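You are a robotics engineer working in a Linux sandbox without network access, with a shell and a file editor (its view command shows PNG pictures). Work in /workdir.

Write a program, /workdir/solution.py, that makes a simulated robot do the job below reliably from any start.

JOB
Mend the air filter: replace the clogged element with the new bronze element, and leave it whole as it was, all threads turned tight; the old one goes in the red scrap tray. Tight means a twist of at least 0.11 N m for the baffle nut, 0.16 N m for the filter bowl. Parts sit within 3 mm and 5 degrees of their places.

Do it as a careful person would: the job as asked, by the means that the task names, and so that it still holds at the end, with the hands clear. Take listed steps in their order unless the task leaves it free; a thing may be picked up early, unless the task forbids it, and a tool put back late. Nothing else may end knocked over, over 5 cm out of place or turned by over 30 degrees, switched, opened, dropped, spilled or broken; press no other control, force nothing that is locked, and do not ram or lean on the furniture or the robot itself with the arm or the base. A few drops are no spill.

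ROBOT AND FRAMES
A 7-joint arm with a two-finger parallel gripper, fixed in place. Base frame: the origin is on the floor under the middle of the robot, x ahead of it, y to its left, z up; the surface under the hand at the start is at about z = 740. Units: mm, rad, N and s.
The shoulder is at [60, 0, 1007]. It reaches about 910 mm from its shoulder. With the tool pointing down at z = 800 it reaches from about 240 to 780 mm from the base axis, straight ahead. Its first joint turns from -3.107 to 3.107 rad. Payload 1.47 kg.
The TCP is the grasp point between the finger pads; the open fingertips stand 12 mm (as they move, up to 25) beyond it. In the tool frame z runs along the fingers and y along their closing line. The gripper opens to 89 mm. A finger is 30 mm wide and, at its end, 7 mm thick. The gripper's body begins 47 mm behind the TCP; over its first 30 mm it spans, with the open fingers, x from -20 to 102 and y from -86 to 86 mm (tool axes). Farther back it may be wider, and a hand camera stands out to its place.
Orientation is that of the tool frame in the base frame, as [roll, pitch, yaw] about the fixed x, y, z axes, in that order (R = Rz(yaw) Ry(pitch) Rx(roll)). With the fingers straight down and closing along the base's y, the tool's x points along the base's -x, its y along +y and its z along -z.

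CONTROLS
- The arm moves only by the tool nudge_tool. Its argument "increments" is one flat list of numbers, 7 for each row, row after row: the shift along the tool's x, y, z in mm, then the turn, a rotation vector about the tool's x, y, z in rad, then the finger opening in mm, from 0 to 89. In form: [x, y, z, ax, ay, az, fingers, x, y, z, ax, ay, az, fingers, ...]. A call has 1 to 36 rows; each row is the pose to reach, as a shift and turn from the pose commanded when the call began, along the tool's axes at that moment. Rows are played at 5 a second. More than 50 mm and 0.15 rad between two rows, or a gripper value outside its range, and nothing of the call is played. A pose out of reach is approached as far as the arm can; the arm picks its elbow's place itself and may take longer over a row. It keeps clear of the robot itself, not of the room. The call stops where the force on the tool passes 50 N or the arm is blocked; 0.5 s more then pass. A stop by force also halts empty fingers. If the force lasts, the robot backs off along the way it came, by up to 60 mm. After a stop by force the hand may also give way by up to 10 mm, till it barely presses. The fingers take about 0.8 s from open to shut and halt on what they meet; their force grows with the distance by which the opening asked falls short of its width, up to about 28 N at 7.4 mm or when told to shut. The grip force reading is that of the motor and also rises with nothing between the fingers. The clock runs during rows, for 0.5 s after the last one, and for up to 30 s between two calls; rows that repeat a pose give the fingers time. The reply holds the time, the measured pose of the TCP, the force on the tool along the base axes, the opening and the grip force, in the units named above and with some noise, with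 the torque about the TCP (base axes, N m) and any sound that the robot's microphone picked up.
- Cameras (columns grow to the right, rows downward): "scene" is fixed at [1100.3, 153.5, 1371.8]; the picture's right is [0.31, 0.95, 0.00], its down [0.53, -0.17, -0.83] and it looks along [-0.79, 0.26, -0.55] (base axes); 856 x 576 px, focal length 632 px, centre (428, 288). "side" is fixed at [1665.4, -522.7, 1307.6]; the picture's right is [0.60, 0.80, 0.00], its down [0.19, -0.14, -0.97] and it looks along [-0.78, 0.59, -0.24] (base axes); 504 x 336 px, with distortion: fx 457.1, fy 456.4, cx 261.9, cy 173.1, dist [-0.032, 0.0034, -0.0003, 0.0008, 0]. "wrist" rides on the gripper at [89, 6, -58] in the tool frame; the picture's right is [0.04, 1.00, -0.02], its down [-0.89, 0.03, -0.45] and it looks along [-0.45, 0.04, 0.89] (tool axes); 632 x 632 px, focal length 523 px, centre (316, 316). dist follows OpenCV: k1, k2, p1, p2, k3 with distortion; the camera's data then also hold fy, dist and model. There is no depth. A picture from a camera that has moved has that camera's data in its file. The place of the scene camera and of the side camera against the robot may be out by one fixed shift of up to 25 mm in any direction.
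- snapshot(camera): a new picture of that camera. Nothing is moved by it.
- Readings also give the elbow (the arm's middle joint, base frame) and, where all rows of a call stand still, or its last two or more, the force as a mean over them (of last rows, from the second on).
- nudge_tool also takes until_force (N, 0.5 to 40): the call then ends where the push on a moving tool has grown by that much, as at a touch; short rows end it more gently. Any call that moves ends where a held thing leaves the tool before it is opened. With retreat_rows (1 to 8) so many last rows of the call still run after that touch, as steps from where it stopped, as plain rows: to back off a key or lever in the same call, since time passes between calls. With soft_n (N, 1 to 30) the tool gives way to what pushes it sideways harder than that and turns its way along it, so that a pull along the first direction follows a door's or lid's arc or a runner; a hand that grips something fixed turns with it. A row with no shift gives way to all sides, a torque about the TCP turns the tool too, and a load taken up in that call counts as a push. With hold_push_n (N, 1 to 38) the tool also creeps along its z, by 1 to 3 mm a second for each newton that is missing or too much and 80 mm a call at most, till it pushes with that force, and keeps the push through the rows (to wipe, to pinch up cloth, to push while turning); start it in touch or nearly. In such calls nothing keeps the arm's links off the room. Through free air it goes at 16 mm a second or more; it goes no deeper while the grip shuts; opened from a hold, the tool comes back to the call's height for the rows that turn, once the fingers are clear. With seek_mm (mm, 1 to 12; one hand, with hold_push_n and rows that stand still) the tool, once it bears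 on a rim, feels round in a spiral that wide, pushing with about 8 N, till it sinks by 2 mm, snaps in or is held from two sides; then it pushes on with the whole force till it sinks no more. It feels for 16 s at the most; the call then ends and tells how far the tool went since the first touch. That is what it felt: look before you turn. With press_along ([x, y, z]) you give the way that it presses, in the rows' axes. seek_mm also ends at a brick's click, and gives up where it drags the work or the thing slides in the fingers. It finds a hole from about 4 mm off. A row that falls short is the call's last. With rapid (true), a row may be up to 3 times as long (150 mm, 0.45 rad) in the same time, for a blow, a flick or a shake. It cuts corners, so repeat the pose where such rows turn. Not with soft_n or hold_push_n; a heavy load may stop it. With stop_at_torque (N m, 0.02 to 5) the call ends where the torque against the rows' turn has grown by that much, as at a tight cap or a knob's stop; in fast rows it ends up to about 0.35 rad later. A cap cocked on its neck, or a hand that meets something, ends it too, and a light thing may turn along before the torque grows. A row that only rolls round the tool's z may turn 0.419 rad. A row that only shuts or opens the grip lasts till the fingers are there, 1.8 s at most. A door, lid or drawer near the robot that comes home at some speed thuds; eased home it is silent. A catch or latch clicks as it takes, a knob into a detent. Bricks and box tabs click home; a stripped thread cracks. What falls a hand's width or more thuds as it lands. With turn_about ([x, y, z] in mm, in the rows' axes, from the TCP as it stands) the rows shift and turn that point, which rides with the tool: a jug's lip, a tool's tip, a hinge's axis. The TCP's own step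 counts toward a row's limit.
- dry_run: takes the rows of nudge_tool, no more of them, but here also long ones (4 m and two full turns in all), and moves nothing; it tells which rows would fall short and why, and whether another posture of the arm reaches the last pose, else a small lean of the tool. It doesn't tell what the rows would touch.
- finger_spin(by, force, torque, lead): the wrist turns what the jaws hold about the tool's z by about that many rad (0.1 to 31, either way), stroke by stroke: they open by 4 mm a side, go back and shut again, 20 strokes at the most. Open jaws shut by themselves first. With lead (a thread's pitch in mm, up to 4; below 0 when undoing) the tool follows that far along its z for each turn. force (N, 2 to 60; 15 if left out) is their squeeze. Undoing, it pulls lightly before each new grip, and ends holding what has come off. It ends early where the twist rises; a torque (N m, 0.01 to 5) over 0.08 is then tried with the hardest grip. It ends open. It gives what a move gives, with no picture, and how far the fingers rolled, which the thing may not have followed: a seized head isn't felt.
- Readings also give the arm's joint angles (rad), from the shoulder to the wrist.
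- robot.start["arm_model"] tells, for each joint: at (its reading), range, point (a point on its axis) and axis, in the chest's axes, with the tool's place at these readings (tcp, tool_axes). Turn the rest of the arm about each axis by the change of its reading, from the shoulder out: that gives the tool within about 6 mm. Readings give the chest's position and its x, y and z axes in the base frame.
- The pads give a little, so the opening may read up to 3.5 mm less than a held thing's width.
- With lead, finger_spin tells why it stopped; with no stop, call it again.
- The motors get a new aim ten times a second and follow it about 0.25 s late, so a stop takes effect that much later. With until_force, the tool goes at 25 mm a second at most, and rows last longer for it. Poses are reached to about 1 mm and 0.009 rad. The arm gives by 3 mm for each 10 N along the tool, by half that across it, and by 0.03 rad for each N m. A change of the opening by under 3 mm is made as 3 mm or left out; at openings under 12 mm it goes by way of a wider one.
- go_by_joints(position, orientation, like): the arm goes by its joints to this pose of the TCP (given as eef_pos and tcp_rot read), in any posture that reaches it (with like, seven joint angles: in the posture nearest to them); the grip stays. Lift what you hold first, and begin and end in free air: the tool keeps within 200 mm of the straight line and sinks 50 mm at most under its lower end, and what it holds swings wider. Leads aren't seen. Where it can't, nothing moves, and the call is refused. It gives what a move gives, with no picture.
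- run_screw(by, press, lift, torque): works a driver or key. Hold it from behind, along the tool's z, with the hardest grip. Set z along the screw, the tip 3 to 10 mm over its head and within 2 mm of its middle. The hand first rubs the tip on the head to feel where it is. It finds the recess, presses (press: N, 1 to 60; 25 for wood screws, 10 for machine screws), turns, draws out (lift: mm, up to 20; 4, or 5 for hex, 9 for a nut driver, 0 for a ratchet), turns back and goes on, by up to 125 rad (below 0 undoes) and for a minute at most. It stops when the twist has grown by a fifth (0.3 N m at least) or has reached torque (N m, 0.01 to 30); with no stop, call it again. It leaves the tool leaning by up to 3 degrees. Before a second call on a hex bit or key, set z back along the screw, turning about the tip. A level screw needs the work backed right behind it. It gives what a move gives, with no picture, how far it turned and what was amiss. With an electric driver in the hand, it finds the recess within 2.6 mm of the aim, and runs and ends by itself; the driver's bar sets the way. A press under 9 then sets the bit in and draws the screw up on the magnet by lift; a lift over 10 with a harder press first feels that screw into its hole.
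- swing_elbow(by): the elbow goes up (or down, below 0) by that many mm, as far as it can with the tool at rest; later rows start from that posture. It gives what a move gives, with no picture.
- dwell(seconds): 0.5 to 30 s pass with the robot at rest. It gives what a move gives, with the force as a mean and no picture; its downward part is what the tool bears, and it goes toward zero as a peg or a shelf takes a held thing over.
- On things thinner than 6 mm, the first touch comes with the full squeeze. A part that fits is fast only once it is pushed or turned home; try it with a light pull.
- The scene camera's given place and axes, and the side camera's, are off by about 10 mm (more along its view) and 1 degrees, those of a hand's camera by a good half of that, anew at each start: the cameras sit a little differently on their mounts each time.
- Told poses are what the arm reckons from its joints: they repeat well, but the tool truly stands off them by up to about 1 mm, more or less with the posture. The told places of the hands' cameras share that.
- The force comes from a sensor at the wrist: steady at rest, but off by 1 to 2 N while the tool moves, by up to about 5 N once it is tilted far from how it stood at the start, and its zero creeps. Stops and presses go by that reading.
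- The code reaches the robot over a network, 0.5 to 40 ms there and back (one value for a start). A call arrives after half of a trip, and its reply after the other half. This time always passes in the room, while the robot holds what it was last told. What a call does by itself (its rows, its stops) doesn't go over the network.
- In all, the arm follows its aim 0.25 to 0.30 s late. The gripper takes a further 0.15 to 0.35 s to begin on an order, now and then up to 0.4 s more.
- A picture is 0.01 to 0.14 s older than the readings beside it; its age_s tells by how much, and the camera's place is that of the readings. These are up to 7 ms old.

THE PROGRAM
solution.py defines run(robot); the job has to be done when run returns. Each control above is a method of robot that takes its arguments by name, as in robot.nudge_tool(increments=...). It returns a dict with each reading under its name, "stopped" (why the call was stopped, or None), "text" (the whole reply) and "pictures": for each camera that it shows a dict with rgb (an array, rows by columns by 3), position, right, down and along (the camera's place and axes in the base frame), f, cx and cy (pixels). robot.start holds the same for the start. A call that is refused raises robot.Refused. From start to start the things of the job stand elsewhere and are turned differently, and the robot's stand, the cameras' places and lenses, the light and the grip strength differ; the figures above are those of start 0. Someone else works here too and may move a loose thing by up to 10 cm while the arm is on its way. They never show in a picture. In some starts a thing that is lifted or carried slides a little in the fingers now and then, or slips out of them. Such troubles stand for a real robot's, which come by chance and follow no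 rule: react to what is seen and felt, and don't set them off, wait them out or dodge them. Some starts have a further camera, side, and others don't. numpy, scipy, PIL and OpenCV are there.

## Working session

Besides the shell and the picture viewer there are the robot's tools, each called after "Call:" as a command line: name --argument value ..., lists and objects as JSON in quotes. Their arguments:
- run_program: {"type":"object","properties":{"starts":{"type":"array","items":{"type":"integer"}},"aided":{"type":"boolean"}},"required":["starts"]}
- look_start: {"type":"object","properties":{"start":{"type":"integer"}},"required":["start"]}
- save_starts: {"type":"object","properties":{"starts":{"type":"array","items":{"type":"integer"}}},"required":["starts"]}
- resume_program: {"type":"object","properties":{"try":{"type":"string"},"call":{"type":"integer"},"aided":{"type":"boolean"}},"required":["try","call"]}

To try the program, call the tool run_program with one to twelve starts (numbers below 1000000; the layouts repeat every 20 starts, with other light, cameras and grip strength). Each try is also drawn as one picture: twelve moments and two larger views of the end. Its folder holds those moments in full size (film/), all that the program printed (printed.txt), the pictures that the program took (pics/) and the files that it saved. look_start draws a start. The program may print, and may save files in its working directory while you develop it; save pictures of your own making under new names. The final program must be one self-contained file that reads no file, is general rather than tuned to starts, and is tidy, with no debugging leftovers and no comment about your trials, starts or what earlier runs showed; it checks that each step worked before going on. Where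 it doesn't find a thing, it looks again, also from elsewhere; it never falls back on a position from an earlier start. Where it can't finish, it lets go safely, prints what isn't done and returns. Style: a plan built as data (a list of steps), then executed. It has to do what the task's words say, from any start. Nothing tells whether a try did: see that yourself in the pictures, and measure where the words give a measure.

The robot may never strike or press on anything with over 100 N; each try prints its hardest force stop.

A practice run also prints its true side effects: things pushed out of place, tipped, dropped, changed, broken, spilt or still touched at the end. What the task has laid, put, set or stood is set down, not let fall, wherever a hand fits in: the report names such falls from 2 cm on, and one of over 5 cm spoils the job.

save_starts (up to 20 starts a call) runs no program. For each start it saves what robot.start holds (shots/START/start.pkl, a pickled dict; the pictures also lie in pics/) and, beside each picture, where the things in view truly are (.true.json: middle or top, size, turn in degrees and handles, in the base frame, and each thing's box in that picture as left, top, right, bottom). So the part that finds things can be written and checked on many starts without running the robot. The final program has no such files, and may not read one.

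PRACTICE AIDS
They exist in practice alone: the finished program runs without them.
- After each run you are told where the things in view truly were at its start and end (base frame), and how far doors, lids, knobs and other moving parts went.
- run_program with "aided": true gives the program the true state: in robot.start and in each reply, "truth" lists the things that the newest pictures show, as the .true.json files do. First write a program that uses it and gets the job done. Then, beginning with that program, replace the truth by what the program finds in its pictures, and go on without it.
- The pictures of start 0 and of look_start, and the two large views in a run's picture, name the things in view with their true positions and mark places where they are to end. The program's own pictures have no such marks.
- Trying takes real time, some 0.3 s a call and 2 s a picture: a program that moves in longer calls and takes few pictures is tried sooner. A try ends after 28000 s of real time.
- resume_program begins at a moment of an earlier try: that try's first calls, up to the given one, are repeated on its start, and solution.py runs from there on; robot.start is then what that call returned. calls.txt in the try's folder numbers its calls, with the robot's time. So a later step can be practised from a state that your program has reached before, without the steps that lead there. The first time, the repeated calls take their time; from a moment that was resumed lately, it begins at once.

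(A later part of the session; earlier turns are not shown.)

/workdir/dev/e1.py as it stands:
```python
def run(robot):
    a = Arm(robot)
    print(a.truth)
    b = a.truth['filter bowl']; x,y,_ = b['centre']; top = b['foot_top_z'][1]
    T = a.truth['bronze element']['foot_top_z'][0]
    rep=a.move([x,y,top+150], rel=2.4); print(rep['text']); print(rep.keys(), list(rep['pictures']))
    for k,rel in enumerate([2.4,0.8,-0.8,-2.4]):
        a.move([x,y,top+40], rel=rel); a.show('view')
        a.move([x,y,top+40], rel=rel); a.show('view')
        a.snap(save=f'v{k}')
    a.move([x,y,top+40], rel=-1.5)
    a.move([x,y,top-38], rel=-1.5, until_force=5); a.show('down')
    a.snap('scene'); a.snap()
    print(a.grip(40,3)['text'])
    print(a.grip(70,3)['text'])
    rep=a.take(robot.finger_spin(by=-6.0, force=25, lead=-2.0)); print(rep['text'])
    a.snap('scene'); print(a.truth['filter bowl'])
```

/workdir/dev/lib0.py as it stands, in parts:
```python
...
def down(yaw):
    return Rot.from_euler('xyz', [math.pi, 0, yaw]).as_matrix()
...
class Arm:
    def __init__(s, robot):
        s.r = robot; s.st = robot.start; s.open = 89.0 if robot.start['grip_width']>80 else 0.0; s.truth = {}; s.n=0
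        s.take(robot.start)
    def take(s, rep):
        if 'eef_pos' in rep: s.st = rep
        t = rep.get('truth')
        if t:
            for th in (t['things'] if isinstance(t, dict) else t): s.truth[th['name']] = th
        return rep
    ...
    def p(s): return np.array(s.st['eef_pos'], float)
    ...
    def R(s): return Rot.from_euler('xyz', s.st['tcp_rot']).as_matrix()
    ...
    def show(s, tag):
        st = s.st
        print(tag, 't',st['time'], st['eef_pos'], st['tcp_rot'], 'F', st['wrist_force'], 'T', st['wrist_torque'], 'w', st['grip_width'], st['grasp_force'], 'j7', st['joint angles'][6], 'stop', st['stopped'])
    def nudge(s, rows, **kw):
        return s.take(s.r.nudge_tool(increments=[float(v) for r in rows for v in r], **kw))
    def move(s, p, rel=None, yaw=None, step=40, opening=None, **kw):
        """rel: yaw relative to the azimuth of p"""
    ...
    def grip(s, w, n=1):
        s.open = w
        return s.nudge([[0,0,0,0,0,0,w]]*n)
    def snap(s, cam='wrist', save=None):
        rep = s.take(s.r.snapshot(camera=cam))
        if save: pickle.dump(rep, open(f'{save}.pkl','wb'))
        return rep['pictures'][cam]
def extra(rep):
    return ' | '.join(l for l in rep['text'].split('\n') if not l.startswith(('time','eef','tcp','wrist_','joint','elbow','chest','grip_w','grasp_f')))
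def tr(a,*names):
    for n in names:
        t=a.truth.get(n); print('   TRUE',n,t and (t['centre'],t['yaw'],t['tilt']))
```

View /workdir/tmp/a.png

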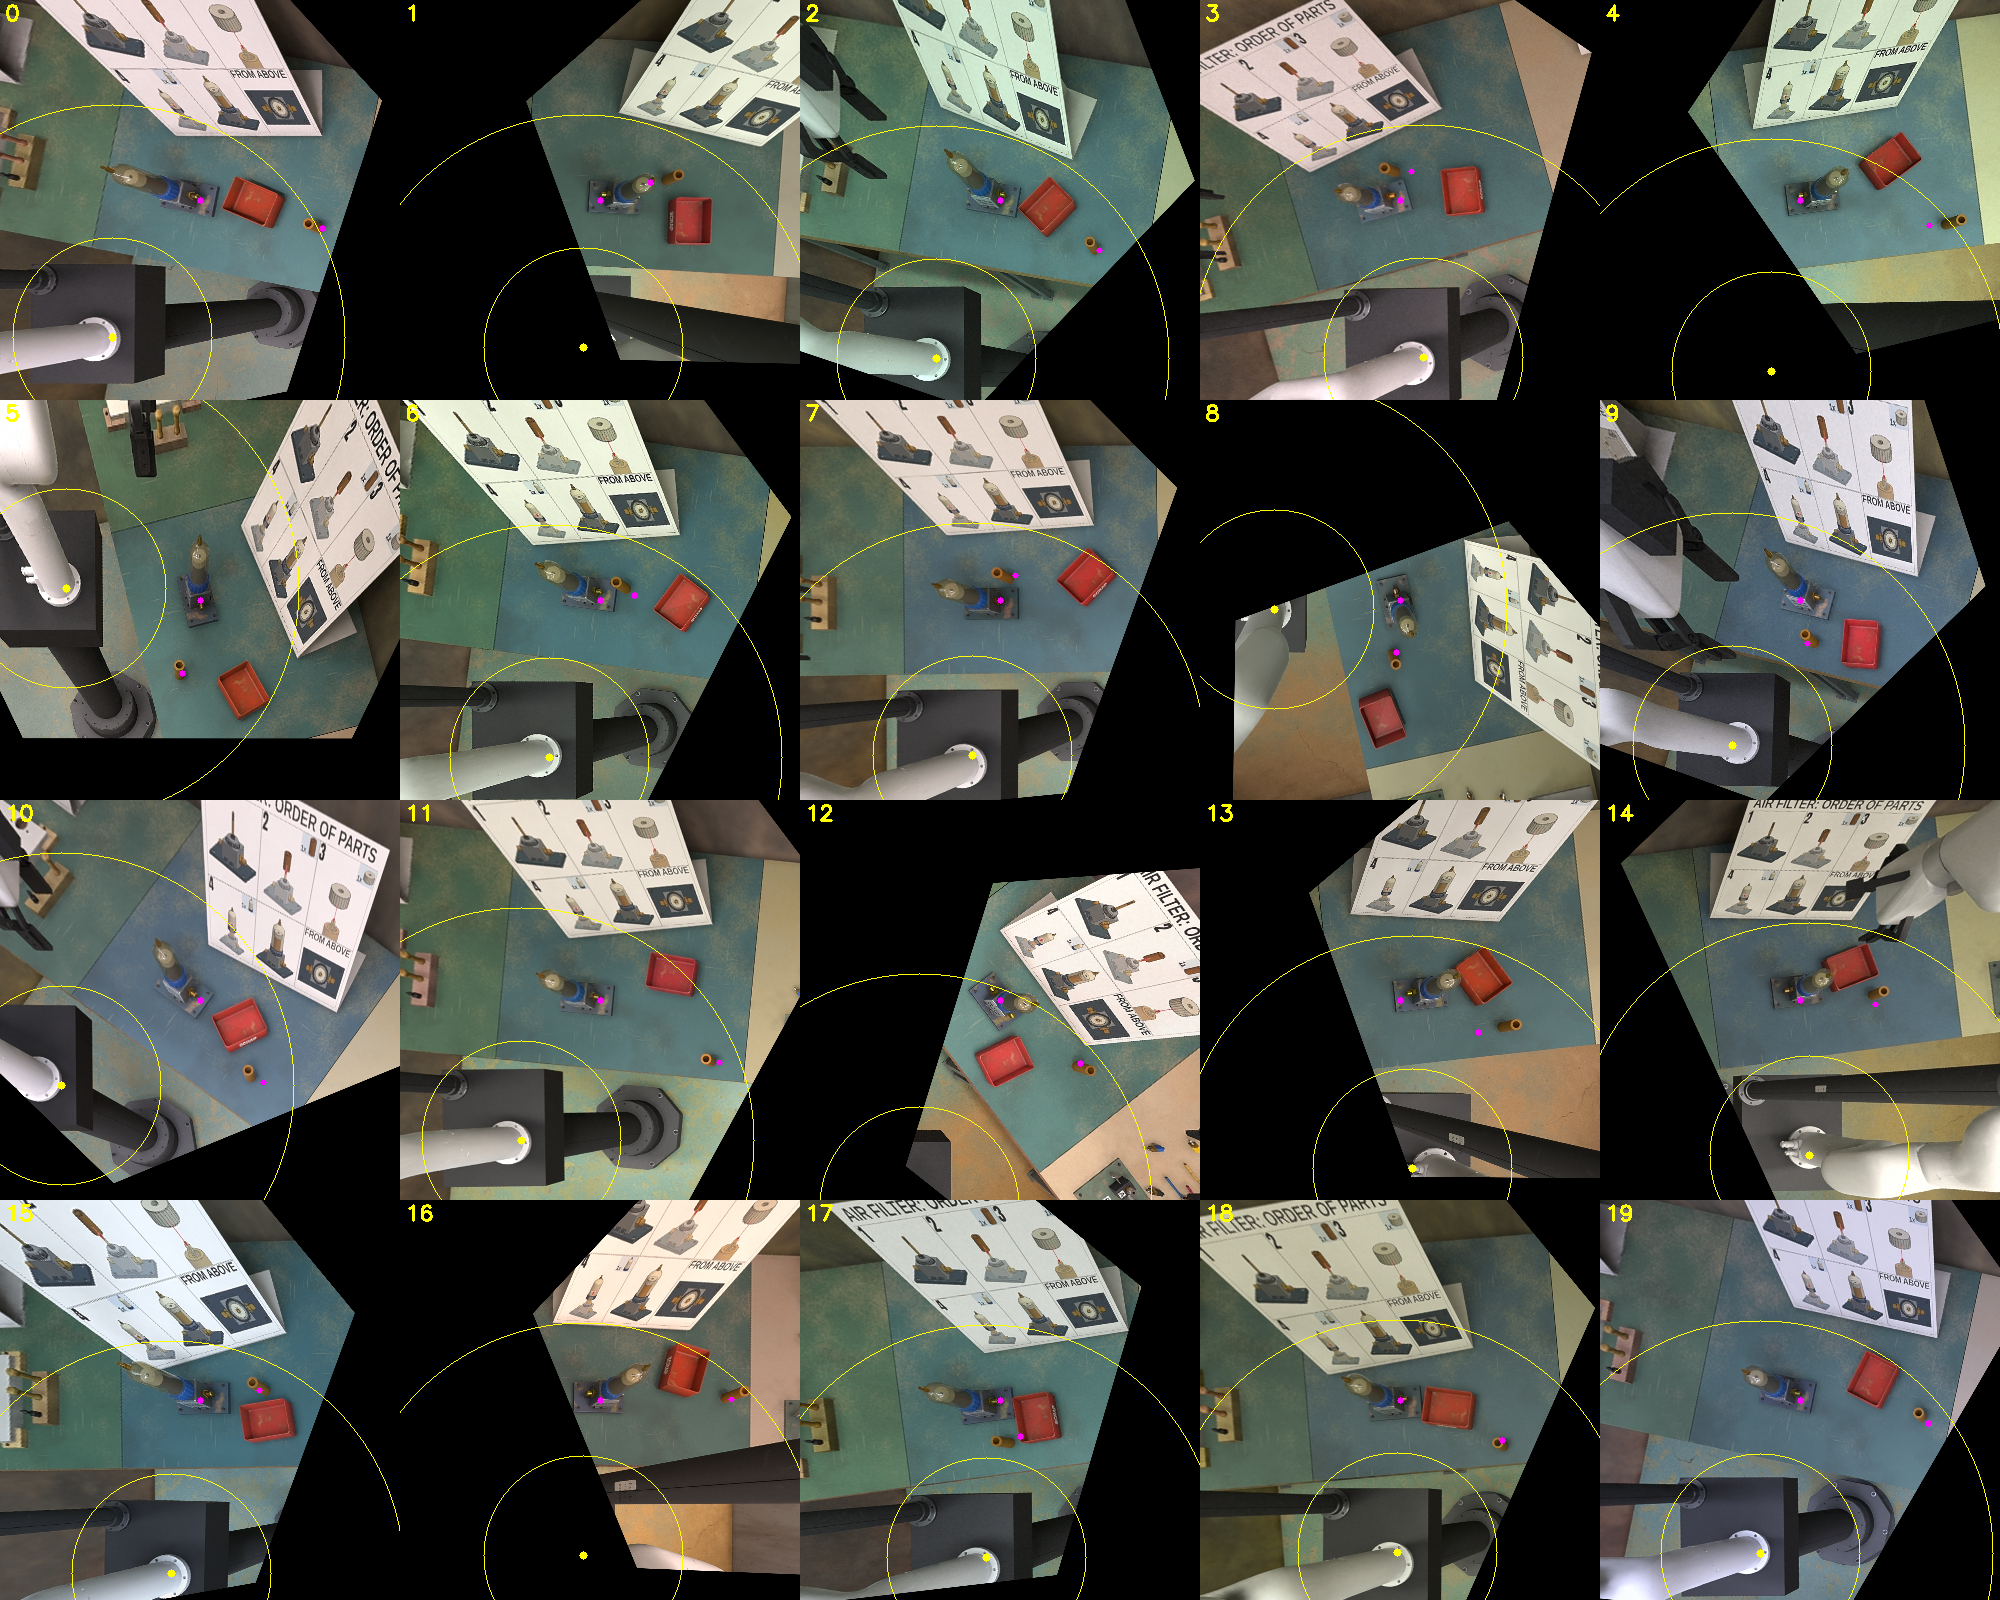

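```bash
cd /workdir; sed -n 66,102p runs/005_start0/calls.txt | tr '\n' ';'; cat > dev/e6.py <<'EOF'
def run(robot):
    a = Arm(robot); a.open=0
    T=740; x,y=323,412
    for dx,dy in [(0,0),(1,0),(-1,0),(2,0),(-2,0),(0,1.5),(0,-1.5),(0,3),(3,0),(0,-4)]:
        a.move([x+dx,y+dy,T+139]); 
        a.move([x+dx,y+dy,T+128],step=0.7,until_force=3); p=a.p; f=a.st['wrist_force']
        rep=a.nudge([[0]*7]*8,hold_push_n=6); 
        print((dx,dy),'touch',np.round(p-[x,y,T],1),f,'push',np.round(a.p-[x,y,T],1),a.st['wrist_force'],a.st['wrist_torque'],a.st['stopped'])
        if abs(dx)+abs(dy)>=2:
            rep=a.nudge([[0]*7]*10,hold_push_n=6,seek_mm=5); print('   seek',np.round(a.p-[x,y,T],1),a.st['wrist_force'],extra(rep))
        a.move(a.p+[0,0,6])
    a.snap(); tr(a,'baffle nut')
EOF
cat dev/lib0.py dev/e6.py > solution.py
```

```text
66 305.0 s nudge_tool;67 306.9 s nudge_tool;68 309.7 s nudge_tool;69 311.8 s nudge_tool;70 314.5 s nudge_tool;71 315.3 s nudge_tool;72 315.3 s snapshot;73 320.1 s nudge_tool;74 321.8 s nudge_tool;75 322.8 s nudge_tool;76 322.8 s snapshot;77 324.5 s nudge_tool;78 326.0 s nudge_tool;79 328.0 s nudge_tool;80 329.3 s nudge_tool;81 330.9 s nudge_tool;82 331.7 s nudge_tool;83 331.7 s snapshot;84 334.9 s nudge_tool;85 334.9 s snapshot;86 403.2 s finger_spin;87 403.2 s snapshot;88 471.3 s finger_spin;89 471.3 s snapshot;90 507.9 s finger_spin;91 507.9 s snapshot;92 509.5 s nudge_tool;93 511.0 s nudge_tool;94 512.5 s nudge_tool;95 514.5 s nudge_tool;96 515.8 s nudge_tool;97 517.2 s nudge_tool;98 517.2 s snapshot;99 520.4 s nudge_tool;100 524.8 s nudge_tool;101 524.8 s snapshot;102 598.2 s finger_spin;
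```

Call:
resume_program --try "005_start0" --call 83 --aided true

```text
start 0: the program ran to its end; ended at 429 s after 46 calls; force stops 0; side effects: af baffle is still touched; picture: runs/008_start0/film.png
truly, at the start (base frame, mm): bronze element middle [691.0, 326.0, 761.0], turned -160.0 degrees; baffle nut middle [323.0, 412.0, 848.0], turned -100.0 degrees; filter bowl middle [323.0, 412.0, 843.0], turned -110.0 degrees; clogged element middle [323.0, 412.0, 819.0], turned -11.0 degrees; red scrap tray top [520.0, 391.0, 744.0], turned 157.0 degrees
truly, at the end (base frame, mm): bronze element middle [323.0, 412.0, 819.0], turned -122.0 degrees; baffle nut middle [323.0, 413.0, 861.0], turned 161.0 degrees; filter bowl middle [192.0, 432.0, 793.0], turned -4.0 degrees; clogged element middle [520.0, 390.0, 765.0], turned -14.0 degrees; red scrap tray top [520.0, 391.0, 744.0], turned 157.0 degrees; scrap tray middle [520.0, 391.0, 755.0], turned 157.0 degrees; filter leaflet middle [491.0, 687.0, 873.0], turned 1.0 degrees
5e+02] [-1.2, -2.3, 6.7] [-0.07, 0.07, 0.01] None
(1, 0) touch [  0.2   0.2 134.9] [-0.7, -0.7, -0.6] push [  0.3   0.5 133.6] [-3.6, -2.6, 6.3] [-0.03, 0.17, 0.02] None
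(-1, 0) touch [ -0.8  -0.2 136.1] [1.4, 0.4, 0.2] push [-1.000e-01  3.000e-01  1.336e+02] [3.3, -0.5, 5.5] [-0.01, -0.03, 0.01] None
(2, 0) touch [  0.9   0.3 135.8] [-0.1, 0.1, 0.3] push [  0.    0.3 133.6] [-3.1, -0.2, 2.9] [-0.02, 0.1, 0.02] None
   seek [ -0.2   0.  133.5] [0.2, 0.7, -0.2] mean force: [-1.15, 0.4, 5.66] | the tool went since the first touch: [-0.2, -0.3, -0.1] | stopped in row 10: it sank and bears again, or is held from two sides; the commanded pose is now the measured one
(-2, 0) touch [ -1.    0.5 136. ] [1.0, 0.0, 0.1] push [-1.000e-01  2.000e-01  1.334e+02] [1.8, -2.4, 4.9] [0.02, 0.05, 0.0] None
   seek [ -0.2   0.  133.3] [0.6, 0.5, 0.0] mean force: [1.85, -0.12, 5.75] | the tool went since the first touch: [-0.1, -0.2, -0.1] | stopped in row 10: it sank and bears again, or is held from two sides; the commanded pose is now the measured one
(0, 1.5) touch [  0.3   0.9 135.9] [0.1, -0.3, -0.2] push [  0.3   0.8 135.7] [-0.6, -2.4, 4.1] [-0.08, 0.06, 0.02] None
(0, -1.5) touch [-1.000e-01 -2.000e-01  1.339e+02] [0.9, 2.8, -0.7] push [-1.000e-01 -2.000e-01  1.339e+02] [-1.8, 0.0, 6.2] [0.01, 0.09, 0.0] None
(0, 3) touch [  0.    3.  137.2] [0.4, -0.1, 0.1] push [1.000e-01 3.400e+00 1.372e+02] [-0.2, -0.2, 5.3] [-0.04, 0.06, 0.01] None
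   seek [ -0.3  -0.3 133.9] [1.0, 0.3, 0.2] mean force: [0.44, -0.75, 5.33] | the tool went since the first touch: [-0.6, -3.6, -3.4] | stopped in row 10: it sank and bears again, or is held from two sides; the commanded pose is now the measured one
(3, 0) touch [  2.4   0.6 137.5] [0.3, 0.0, 0.2] push [  3.    1.2 137.3] [-0.7, -2.2, 6.2] [-0.07, 0.1, 0.02] None
   seek [ -0.6  -0.3 134.2] [0.6, 0.8, 0.1] mean force: [0.21, -1.04, 5.19] | the tool went since the first touch: [-3.5, -1.6, -3.4] | stopped in row 10: it sank and bears again, or is held from two sides; the commanded pose is now the measured one
(0, -4) touch [ 1.000e-01 -3.900e+00  1.375e+02] [0.1, -0.3, 0.1] push [  0.5  -3.2 137.4] [-0.3, -0.8, 5.4] [0.02, 0.03, 0.01] None
   seek [ -0.5  -0.3 134.1] [1.4, 0.2, 0.1] mean force: [-0.05, -0.04, 5.5] | the tool went since the first touch: [-0.9, 2.8, -3.4] | stopped in row 10: it sank and bears again, or is held from two sides; the commanded pose is now the measured one
   TRUE baffle nut ([323.0, 413.0, 861.0], 161.0, 0)
```

```bash
cd /workdir; cat runs/008_start0/printed.txt | cut -c1-330
```

```text
(0, 0) touch [1.000e-01 1.000e-01 1.336e+02] [0.2, 1.2, 0.0] push [0.000e+00 1.000e-01 1.335e+02] [-1.2, -2.3, 6.7] [-0.07, 0.07, 0.01] None
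(1, 0) touch [  0.2   0.2 134.9] [-0.7, -0.7, -0.6] push [  0.3   0.5 133.6] [-3.6, -2.6, 6.3] [-0.03, 0.17, 0.02] None
(-1, 0) touch [ -0.8  -0.2 136.1] [1.4, 0.4, 0.2] push [-1.000e-01  3.000e-01  1.336e+02] [3.3, -0.5, 5.5] [-0.01, -0.03, 0.01] None
(2, 0) touch [  0.9   0.3 135.8] [-0.1, 0.1, 0.3] push [  0.    0.3 133.6] [-3.1, -0.2, 2.9] [-0.02, 0.1, 0.02] None
   seek [ -0.2   0.  133.5] [0.2, 0.7, -0.2] mean force: [-1.15, 0.4, 5.66] | the tool went since the first touch: [-0.2, -0.3, -0.1] | stopped in row 10: it sank and bears again, or is held from two sides; the commanded pose is now the measured one
(-2, 0) touch [ -1.    0.5 136. ] [1.0, 0.0, 0.1] push [-1.000e-01  2.000e-01  1.334e+02] [1.8, -2.4, 4.9] [0.02, 0.05, 0.0] None
   seek [ -0.2   0.  133.3] [0.6, 0.5, 0.0] mean force: [1.85, -0.12, 5.75] | the tool went since the first touch: [-0.1, -0.2, -0.1] | stopped in row 10: it sank and bears again, or is held from two sides; the commanded pose is now the measured one
(0, 1.5) touch [  0.3   0.9 135.9] [0.1, -0.3, -0.2] push [  0.3   0.8 135.7] [-0.6, -2.4, 4.1] [-0.08, 0.06, 0.02] None
(0, -1.5) touch [-1.000e-01 -2.000e-01  1.339e+02] [0.9, 2.8, -0.7] push [-1.000e-01 -2.000e-01  1.339e+02] [-1.8, 0.0, 6.2] [0.01, 0.09, 0.0] None
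(0, 3) touch [  0.    3.  137.2] [0.4, -0.1, 0.1] push [1.000e-01 3.400e+00 1.372e+02] [-0.2, -0.2, 5.3] [-0.04, 0.06, 0.01] None
   seek [ -0.3  -0.3 133.9] [1.0, 0.3, 0.2] mean force: [0.44, -0.75, 5.33] | the tool went since the first touch: [-0.6, -3.6, -3.4] | stopped in row 10: it sank and bears again, or is held from two sides; the commanded pose is now the measured one
(3, 0) touch [  2.4   0.6 137.5] [0.3, 0.0, 0.2] push [  3.    1.2 137.3] [-0.7, -2.2, 6.2] [-0.07, 0.1, 0.02] None
   seek [ -0.6  -0.3 134.2] [0.6, 0.8, 0.1] mean force: [0.21, -1.04, 5.19] | the tool went since the first touch: [-3.5, -1.6, -3.4] | stopped in row 10: it sank and bears again, or is held from two sides; the commanded pose is now the measured one
(0, -4) touch [ 1.000e-01 -3.900e+00  1.375e+02] [0.1, -0.3, 0.1] push [  0.5  -3.2 137.4] [-0.3, -0.8, 5.4] [0.02, 0.03, 0.01] None
   seek [ -0.5  -0.3 134.1] [1.4, 0.2, 0.1] mean force: [-0.05, -0.04, 5.5] | the tool went since the first touch: [-0.9, 2.8, -3.4] | stopped in row 10: it sank and bears again, or is held from two sides; the commanded pose is now the measured one
   TRUE baffle nut ([323.0, 413.0, 861.0], 161.0, 0)
```

```bash
cd /workdir; df -h . | tail -1
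cat > dev/e7.py <<'EOF'
HAND=[(-15,15,None,25),(-18,18,86,-8),(-40,40,86,-47),(-20,102,30,-47),(-75,105,60,-77)]
def clearance(obs,p,R,w):
    q=(obs[:,:3]-p)@R; best=1e9
    for x0,x1,y,z in HAND:
        y=y or w/2+12
        d=np.stack([np.maximum(np.maximum(x0-q[:,0],q[:,0]-x1),0),np.maximum(abs(q[:,1])-y,0),np.maximum(q[:,2]-z,0)],1)
        best=min(best,(np.linalg.norm(d,axis=1)-obs[:,3]).min())
    return best
class Lost(Exception): pass
def run(robot):
    a=Arm(robot); log=[]
    def shot(tag,cam='wrist'):
        pic=dict(a.snap(cam)); pic['rgb']=cv2.imencode('.png',pic['rgb'])[1]
        t=a.st['truth']
        log.append(dict(tag=tag,cam=cam,pic=pic,p=a.p,R=a.R,w=a.st['grip_width'],truth=t,known=dict(a.truth)))
    def inhand(n,tag):
        shot(tag+' '+n); t=a.truth[n]
        print('  inhand',n,tag,'t',a.st['time'],np.round(a.R.T@(np.array(t['centre'])-a.p),1),'tilt',t['tilt'],'w',a.st['grip_width'],a.st['grasp_force'])
    def mv(p,**kw):
        rep=a.move(p,**kw)
        if rep['stopped'] and 'as much as was asked' not in rep['stopped']:
            print('STOP',rep['time'],a.p,rep['grip_width'],extra(rep))
            if a.open==0: raise Lost()
        return rep
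    def settle(p,**kw):
        mv(p,**kw); a.nudge([[0]*6+[a.open]])
        if np.linalg.norm(a.p-p)>1.2: mv(p)
    start={k:v.get('centre',v.get('top')) for k,v in a.truth.items()}
    def moved():
        for k in ('bronze element','red scrap tray'):
            v=a.truth[k]; c=v.get('centre',v.get('top'))
            if k in start and np.linalg.norm(np.array(c)-start[k])>8: print('MOVED',k,start.pop(k),c,'at',a.st['time'],a.p)
    F=np.array(a.truth['filter bowl']['centre'][:2]); T=a.truth['bronze element']['foot_top_z'][0]
    pos=lambda n: np.array(a.truth[n].get('centre',a.truth[n].get('top'))[:2])
    parked={}
    def obstacles(skip=None):
        o=[[*F,T+z,r] for z,r in ((10,65),(50,35),(75,20),(100,18))]
        for n,h,r in (('filter bowl',106,29),('bronze element',42,15),('baffle nut',14,18)):
            if n!=skip and np.linalg.norm(pos(n)-F)>40: o+=[[*pos(n),T+z,r] for z in np.arange(h-r,-r,-15)]
        o+=[[*(pos('red scrap tray')+np.array([u,v])@Rot.from_euler('z',a.truth['red scrap tray']['yaw'],degrees=True).as_matrix()[:2,:2].T),T+25,5] for u in np.linspace(-65,65,11) for v in np.linspace(-50,50,9) if abs(u)==65 or abs(v)==50]
        L=a.truth.get('filter leaflet')
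        if L:
            M=Rot.from_euler('z',L['yaw'],degrees=True).as_matrix()[:2,:2]
            if (np.array(L['centre'][:2])-F)@M[:,1]<0: M=-M
            o+=[[*(L['centre'][:2]+M@[u,-96+h*0.5]),T+h,5] for u in np.linspace(-210,210,22) for h in np.linspace(0,265,14)]
        return np.array(o,float)
    def best_rel(p,w,skip):
        az=math.atan2(p[1],p[0]-60); obs=obstacles(skip)
        sc=[(min(clearance(obs,np.array(p),down(az+r),w),30)-2*abs(r),r) for r in np.arange(-2.6,2.7,0.2)]
        return max(sc)[1]
    def park_place(r,skip,h):
        obs=obstacles(skip); best=[]
        for ang in np.arange(0,6.28,0.2):
            q=F+r*np.array([math.cos(ang),math.sin(ang)]); d=np.linalg.norm(q-[60,0])
            if 340<d<680: best.append((min((np.linalg.norm(obs[:,:2]-q,axis=1)-obs[:,3]).min(),90)-0.05*abs(d-470),tuple(q)))
        return np.array(max(best)[1])
    def put(n,q,z,w,foot):
        rel=best_rel([*q,z],w,n); mv([*q,a.p[2]],rel=rel,step=30); inhand(n,'over')
        mv([*q,z+12],step=25); inhand(n,'low'); mv([*q,z-8],step=2,until_force=3); a.show('set '+n)
        a.grip(w); mv([*q,z+70]); shot('above '+n); mv([*q,T+200],opening=89); shot('high '+n); tr(a,n)
    def pick(n,h,w):
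        q=pos(n); rel=best_rel([*q,T+h],w,n); mv([*q,T+200],rel=rel,opening=89); shot('high '+n); moved()
        q=pos(n); rel=best_rel([*q,T+h],w,n); settle(np.array([*q,T+h+70]),rel=rel,opening=w); shot('above '+n); moved()
        q=pos(n); settle(np.array([*q,T+h]),step=20); shot('at '+n); moved(); a.grip(0); inhand(n,'gripped')
        mv([*q,T+h+125],step=20); inhand(n,'lifted'); settle(np.array([*F,T+h+125]),rel=0,step=30); inhand(n,'over filter')
    def spin(n,by,lead,**kw):
        for i in range(6):
            rep=a.take(robot.finger_spin(by=by,force=28,lead=lead,**kw)); print('spin',n,rep['time'],np.round(a.p-[*F,T],1),a.st['tcp_rot'],extra(rep)[33:])
            if rep['stopped']: break
        a.open=0 if a.st['grasp_force']>5 else a.st['grip_width']
    try:
        C=F+np.random.default_rng(int(T+F[0])).uniform(-30,30,2)
        mv([a.p[0],a.p[1],max(a.p[2],1045)])
        j7=a.st['joint angles'][6]; s=-1 if j7>0 else 1
        for rel in (2.4,0.8,-0.8,-2.4):
            mv([*C,1045],rel=s*rel); a.grip(89); shot('survey')
        for rel in (-2.4,-0.8,0.8):
            mv([*F,T+205],rel=s*rel); a.grip(89); shot('close')
        moved(); shot('scene','scene')
        settle(np.array([*F,T+118]),step=20); shot('at filter bowl')
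        spin('bowl',-31,-2); inhand('filter bowl','off'); mv([*F,T+68+125],step=15); inhand('filter bowl','lifted')
        put('filter bowl',park_place(150,'filter bowl',68),T+68,75,0)
        for rel in (1.0,-1.0): mv([*F,T+175],rel=rel); shot('nut on')
        settle(np.array([*F,T+126]),step=20,opening=55); spin('nut',-31,-1.25); inhand('baffle nut','off'); mv([*F,T+26+125],step=10); inhand('baffle nut','lifted')
        put('baffle nut',park_place(120,'baffle nut',26),T+26,55,0)
        mv([*F,T+170],rel=0); shot('old on'); settle(np.array([*F,T+102]),step=20,opening=55); a.grip(0); inhand('clogged element','gripped')
        mv([*F,T+44+125],step=15); inhand('clogged element','lifted'); moved()
        put('clogged element',pos('red scrap tray'),T+48,50,4); moved()
        pick('bronze element',44,55)
        mv([*F,T+112],step=6,until_force=4); a.show('el'); rep=a.nudge([[0]*7]*10,hold_push_n=6,seek_mm=5); print('   seek',np.round(a.p-[*F,T],1),extra(rep))
        a.grip(55); mv([*F,T+170]); shot('new on'); tr(a,'bronze element')
        pick('baffle nut',26,55)
        mv([*F,T+140]); mv([*F,T+128],step=1,until_force=3); a.show('nut'); rep=a.nudge([[0]*7]*10,hold_push_n=6,seek_mm=5); print('   seek',np.round(a.p-[*F,T],1),extra(rep))
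        spin('nut',31,1.25,torque=0.2); mv([*F,T+200],opening=55); shot('nut back'); tr(a,'baffle nut')
        pick('filter bowl',68,75)
        mv([*F,T+135],step=6,until_force=4); mv([*F,T+112],step=1.5,until_force=4); a.show('bowl'); rep=a.nudge([[0]*7]*10,hold_push_n=6); print('   push',np.round(a.p-[*F,T],1),extra(rep))
        spin('bowl',31,2,torque=0.3); mv([*F,T+230],opening=89); shot('done'); tr(a,'filter bowl')
    except Lost:
        a.take(robot.dwell(seconds=2)); shot('lost'); shot('lost','scene'); mv([*a.p[:2],T+250],opening=89); shot('lost high'); tr(a,'filter bowl','baffle nut','clogged element','bronze element')
    pickle.dump(dict(log=log,T=T,F=F),open('log.pkl','wb'))
EOF
cat dev/lib0.py dev/e7.py > solution.py
```

```text
/dev/vda        252G  1.5G   80G   2% /
```

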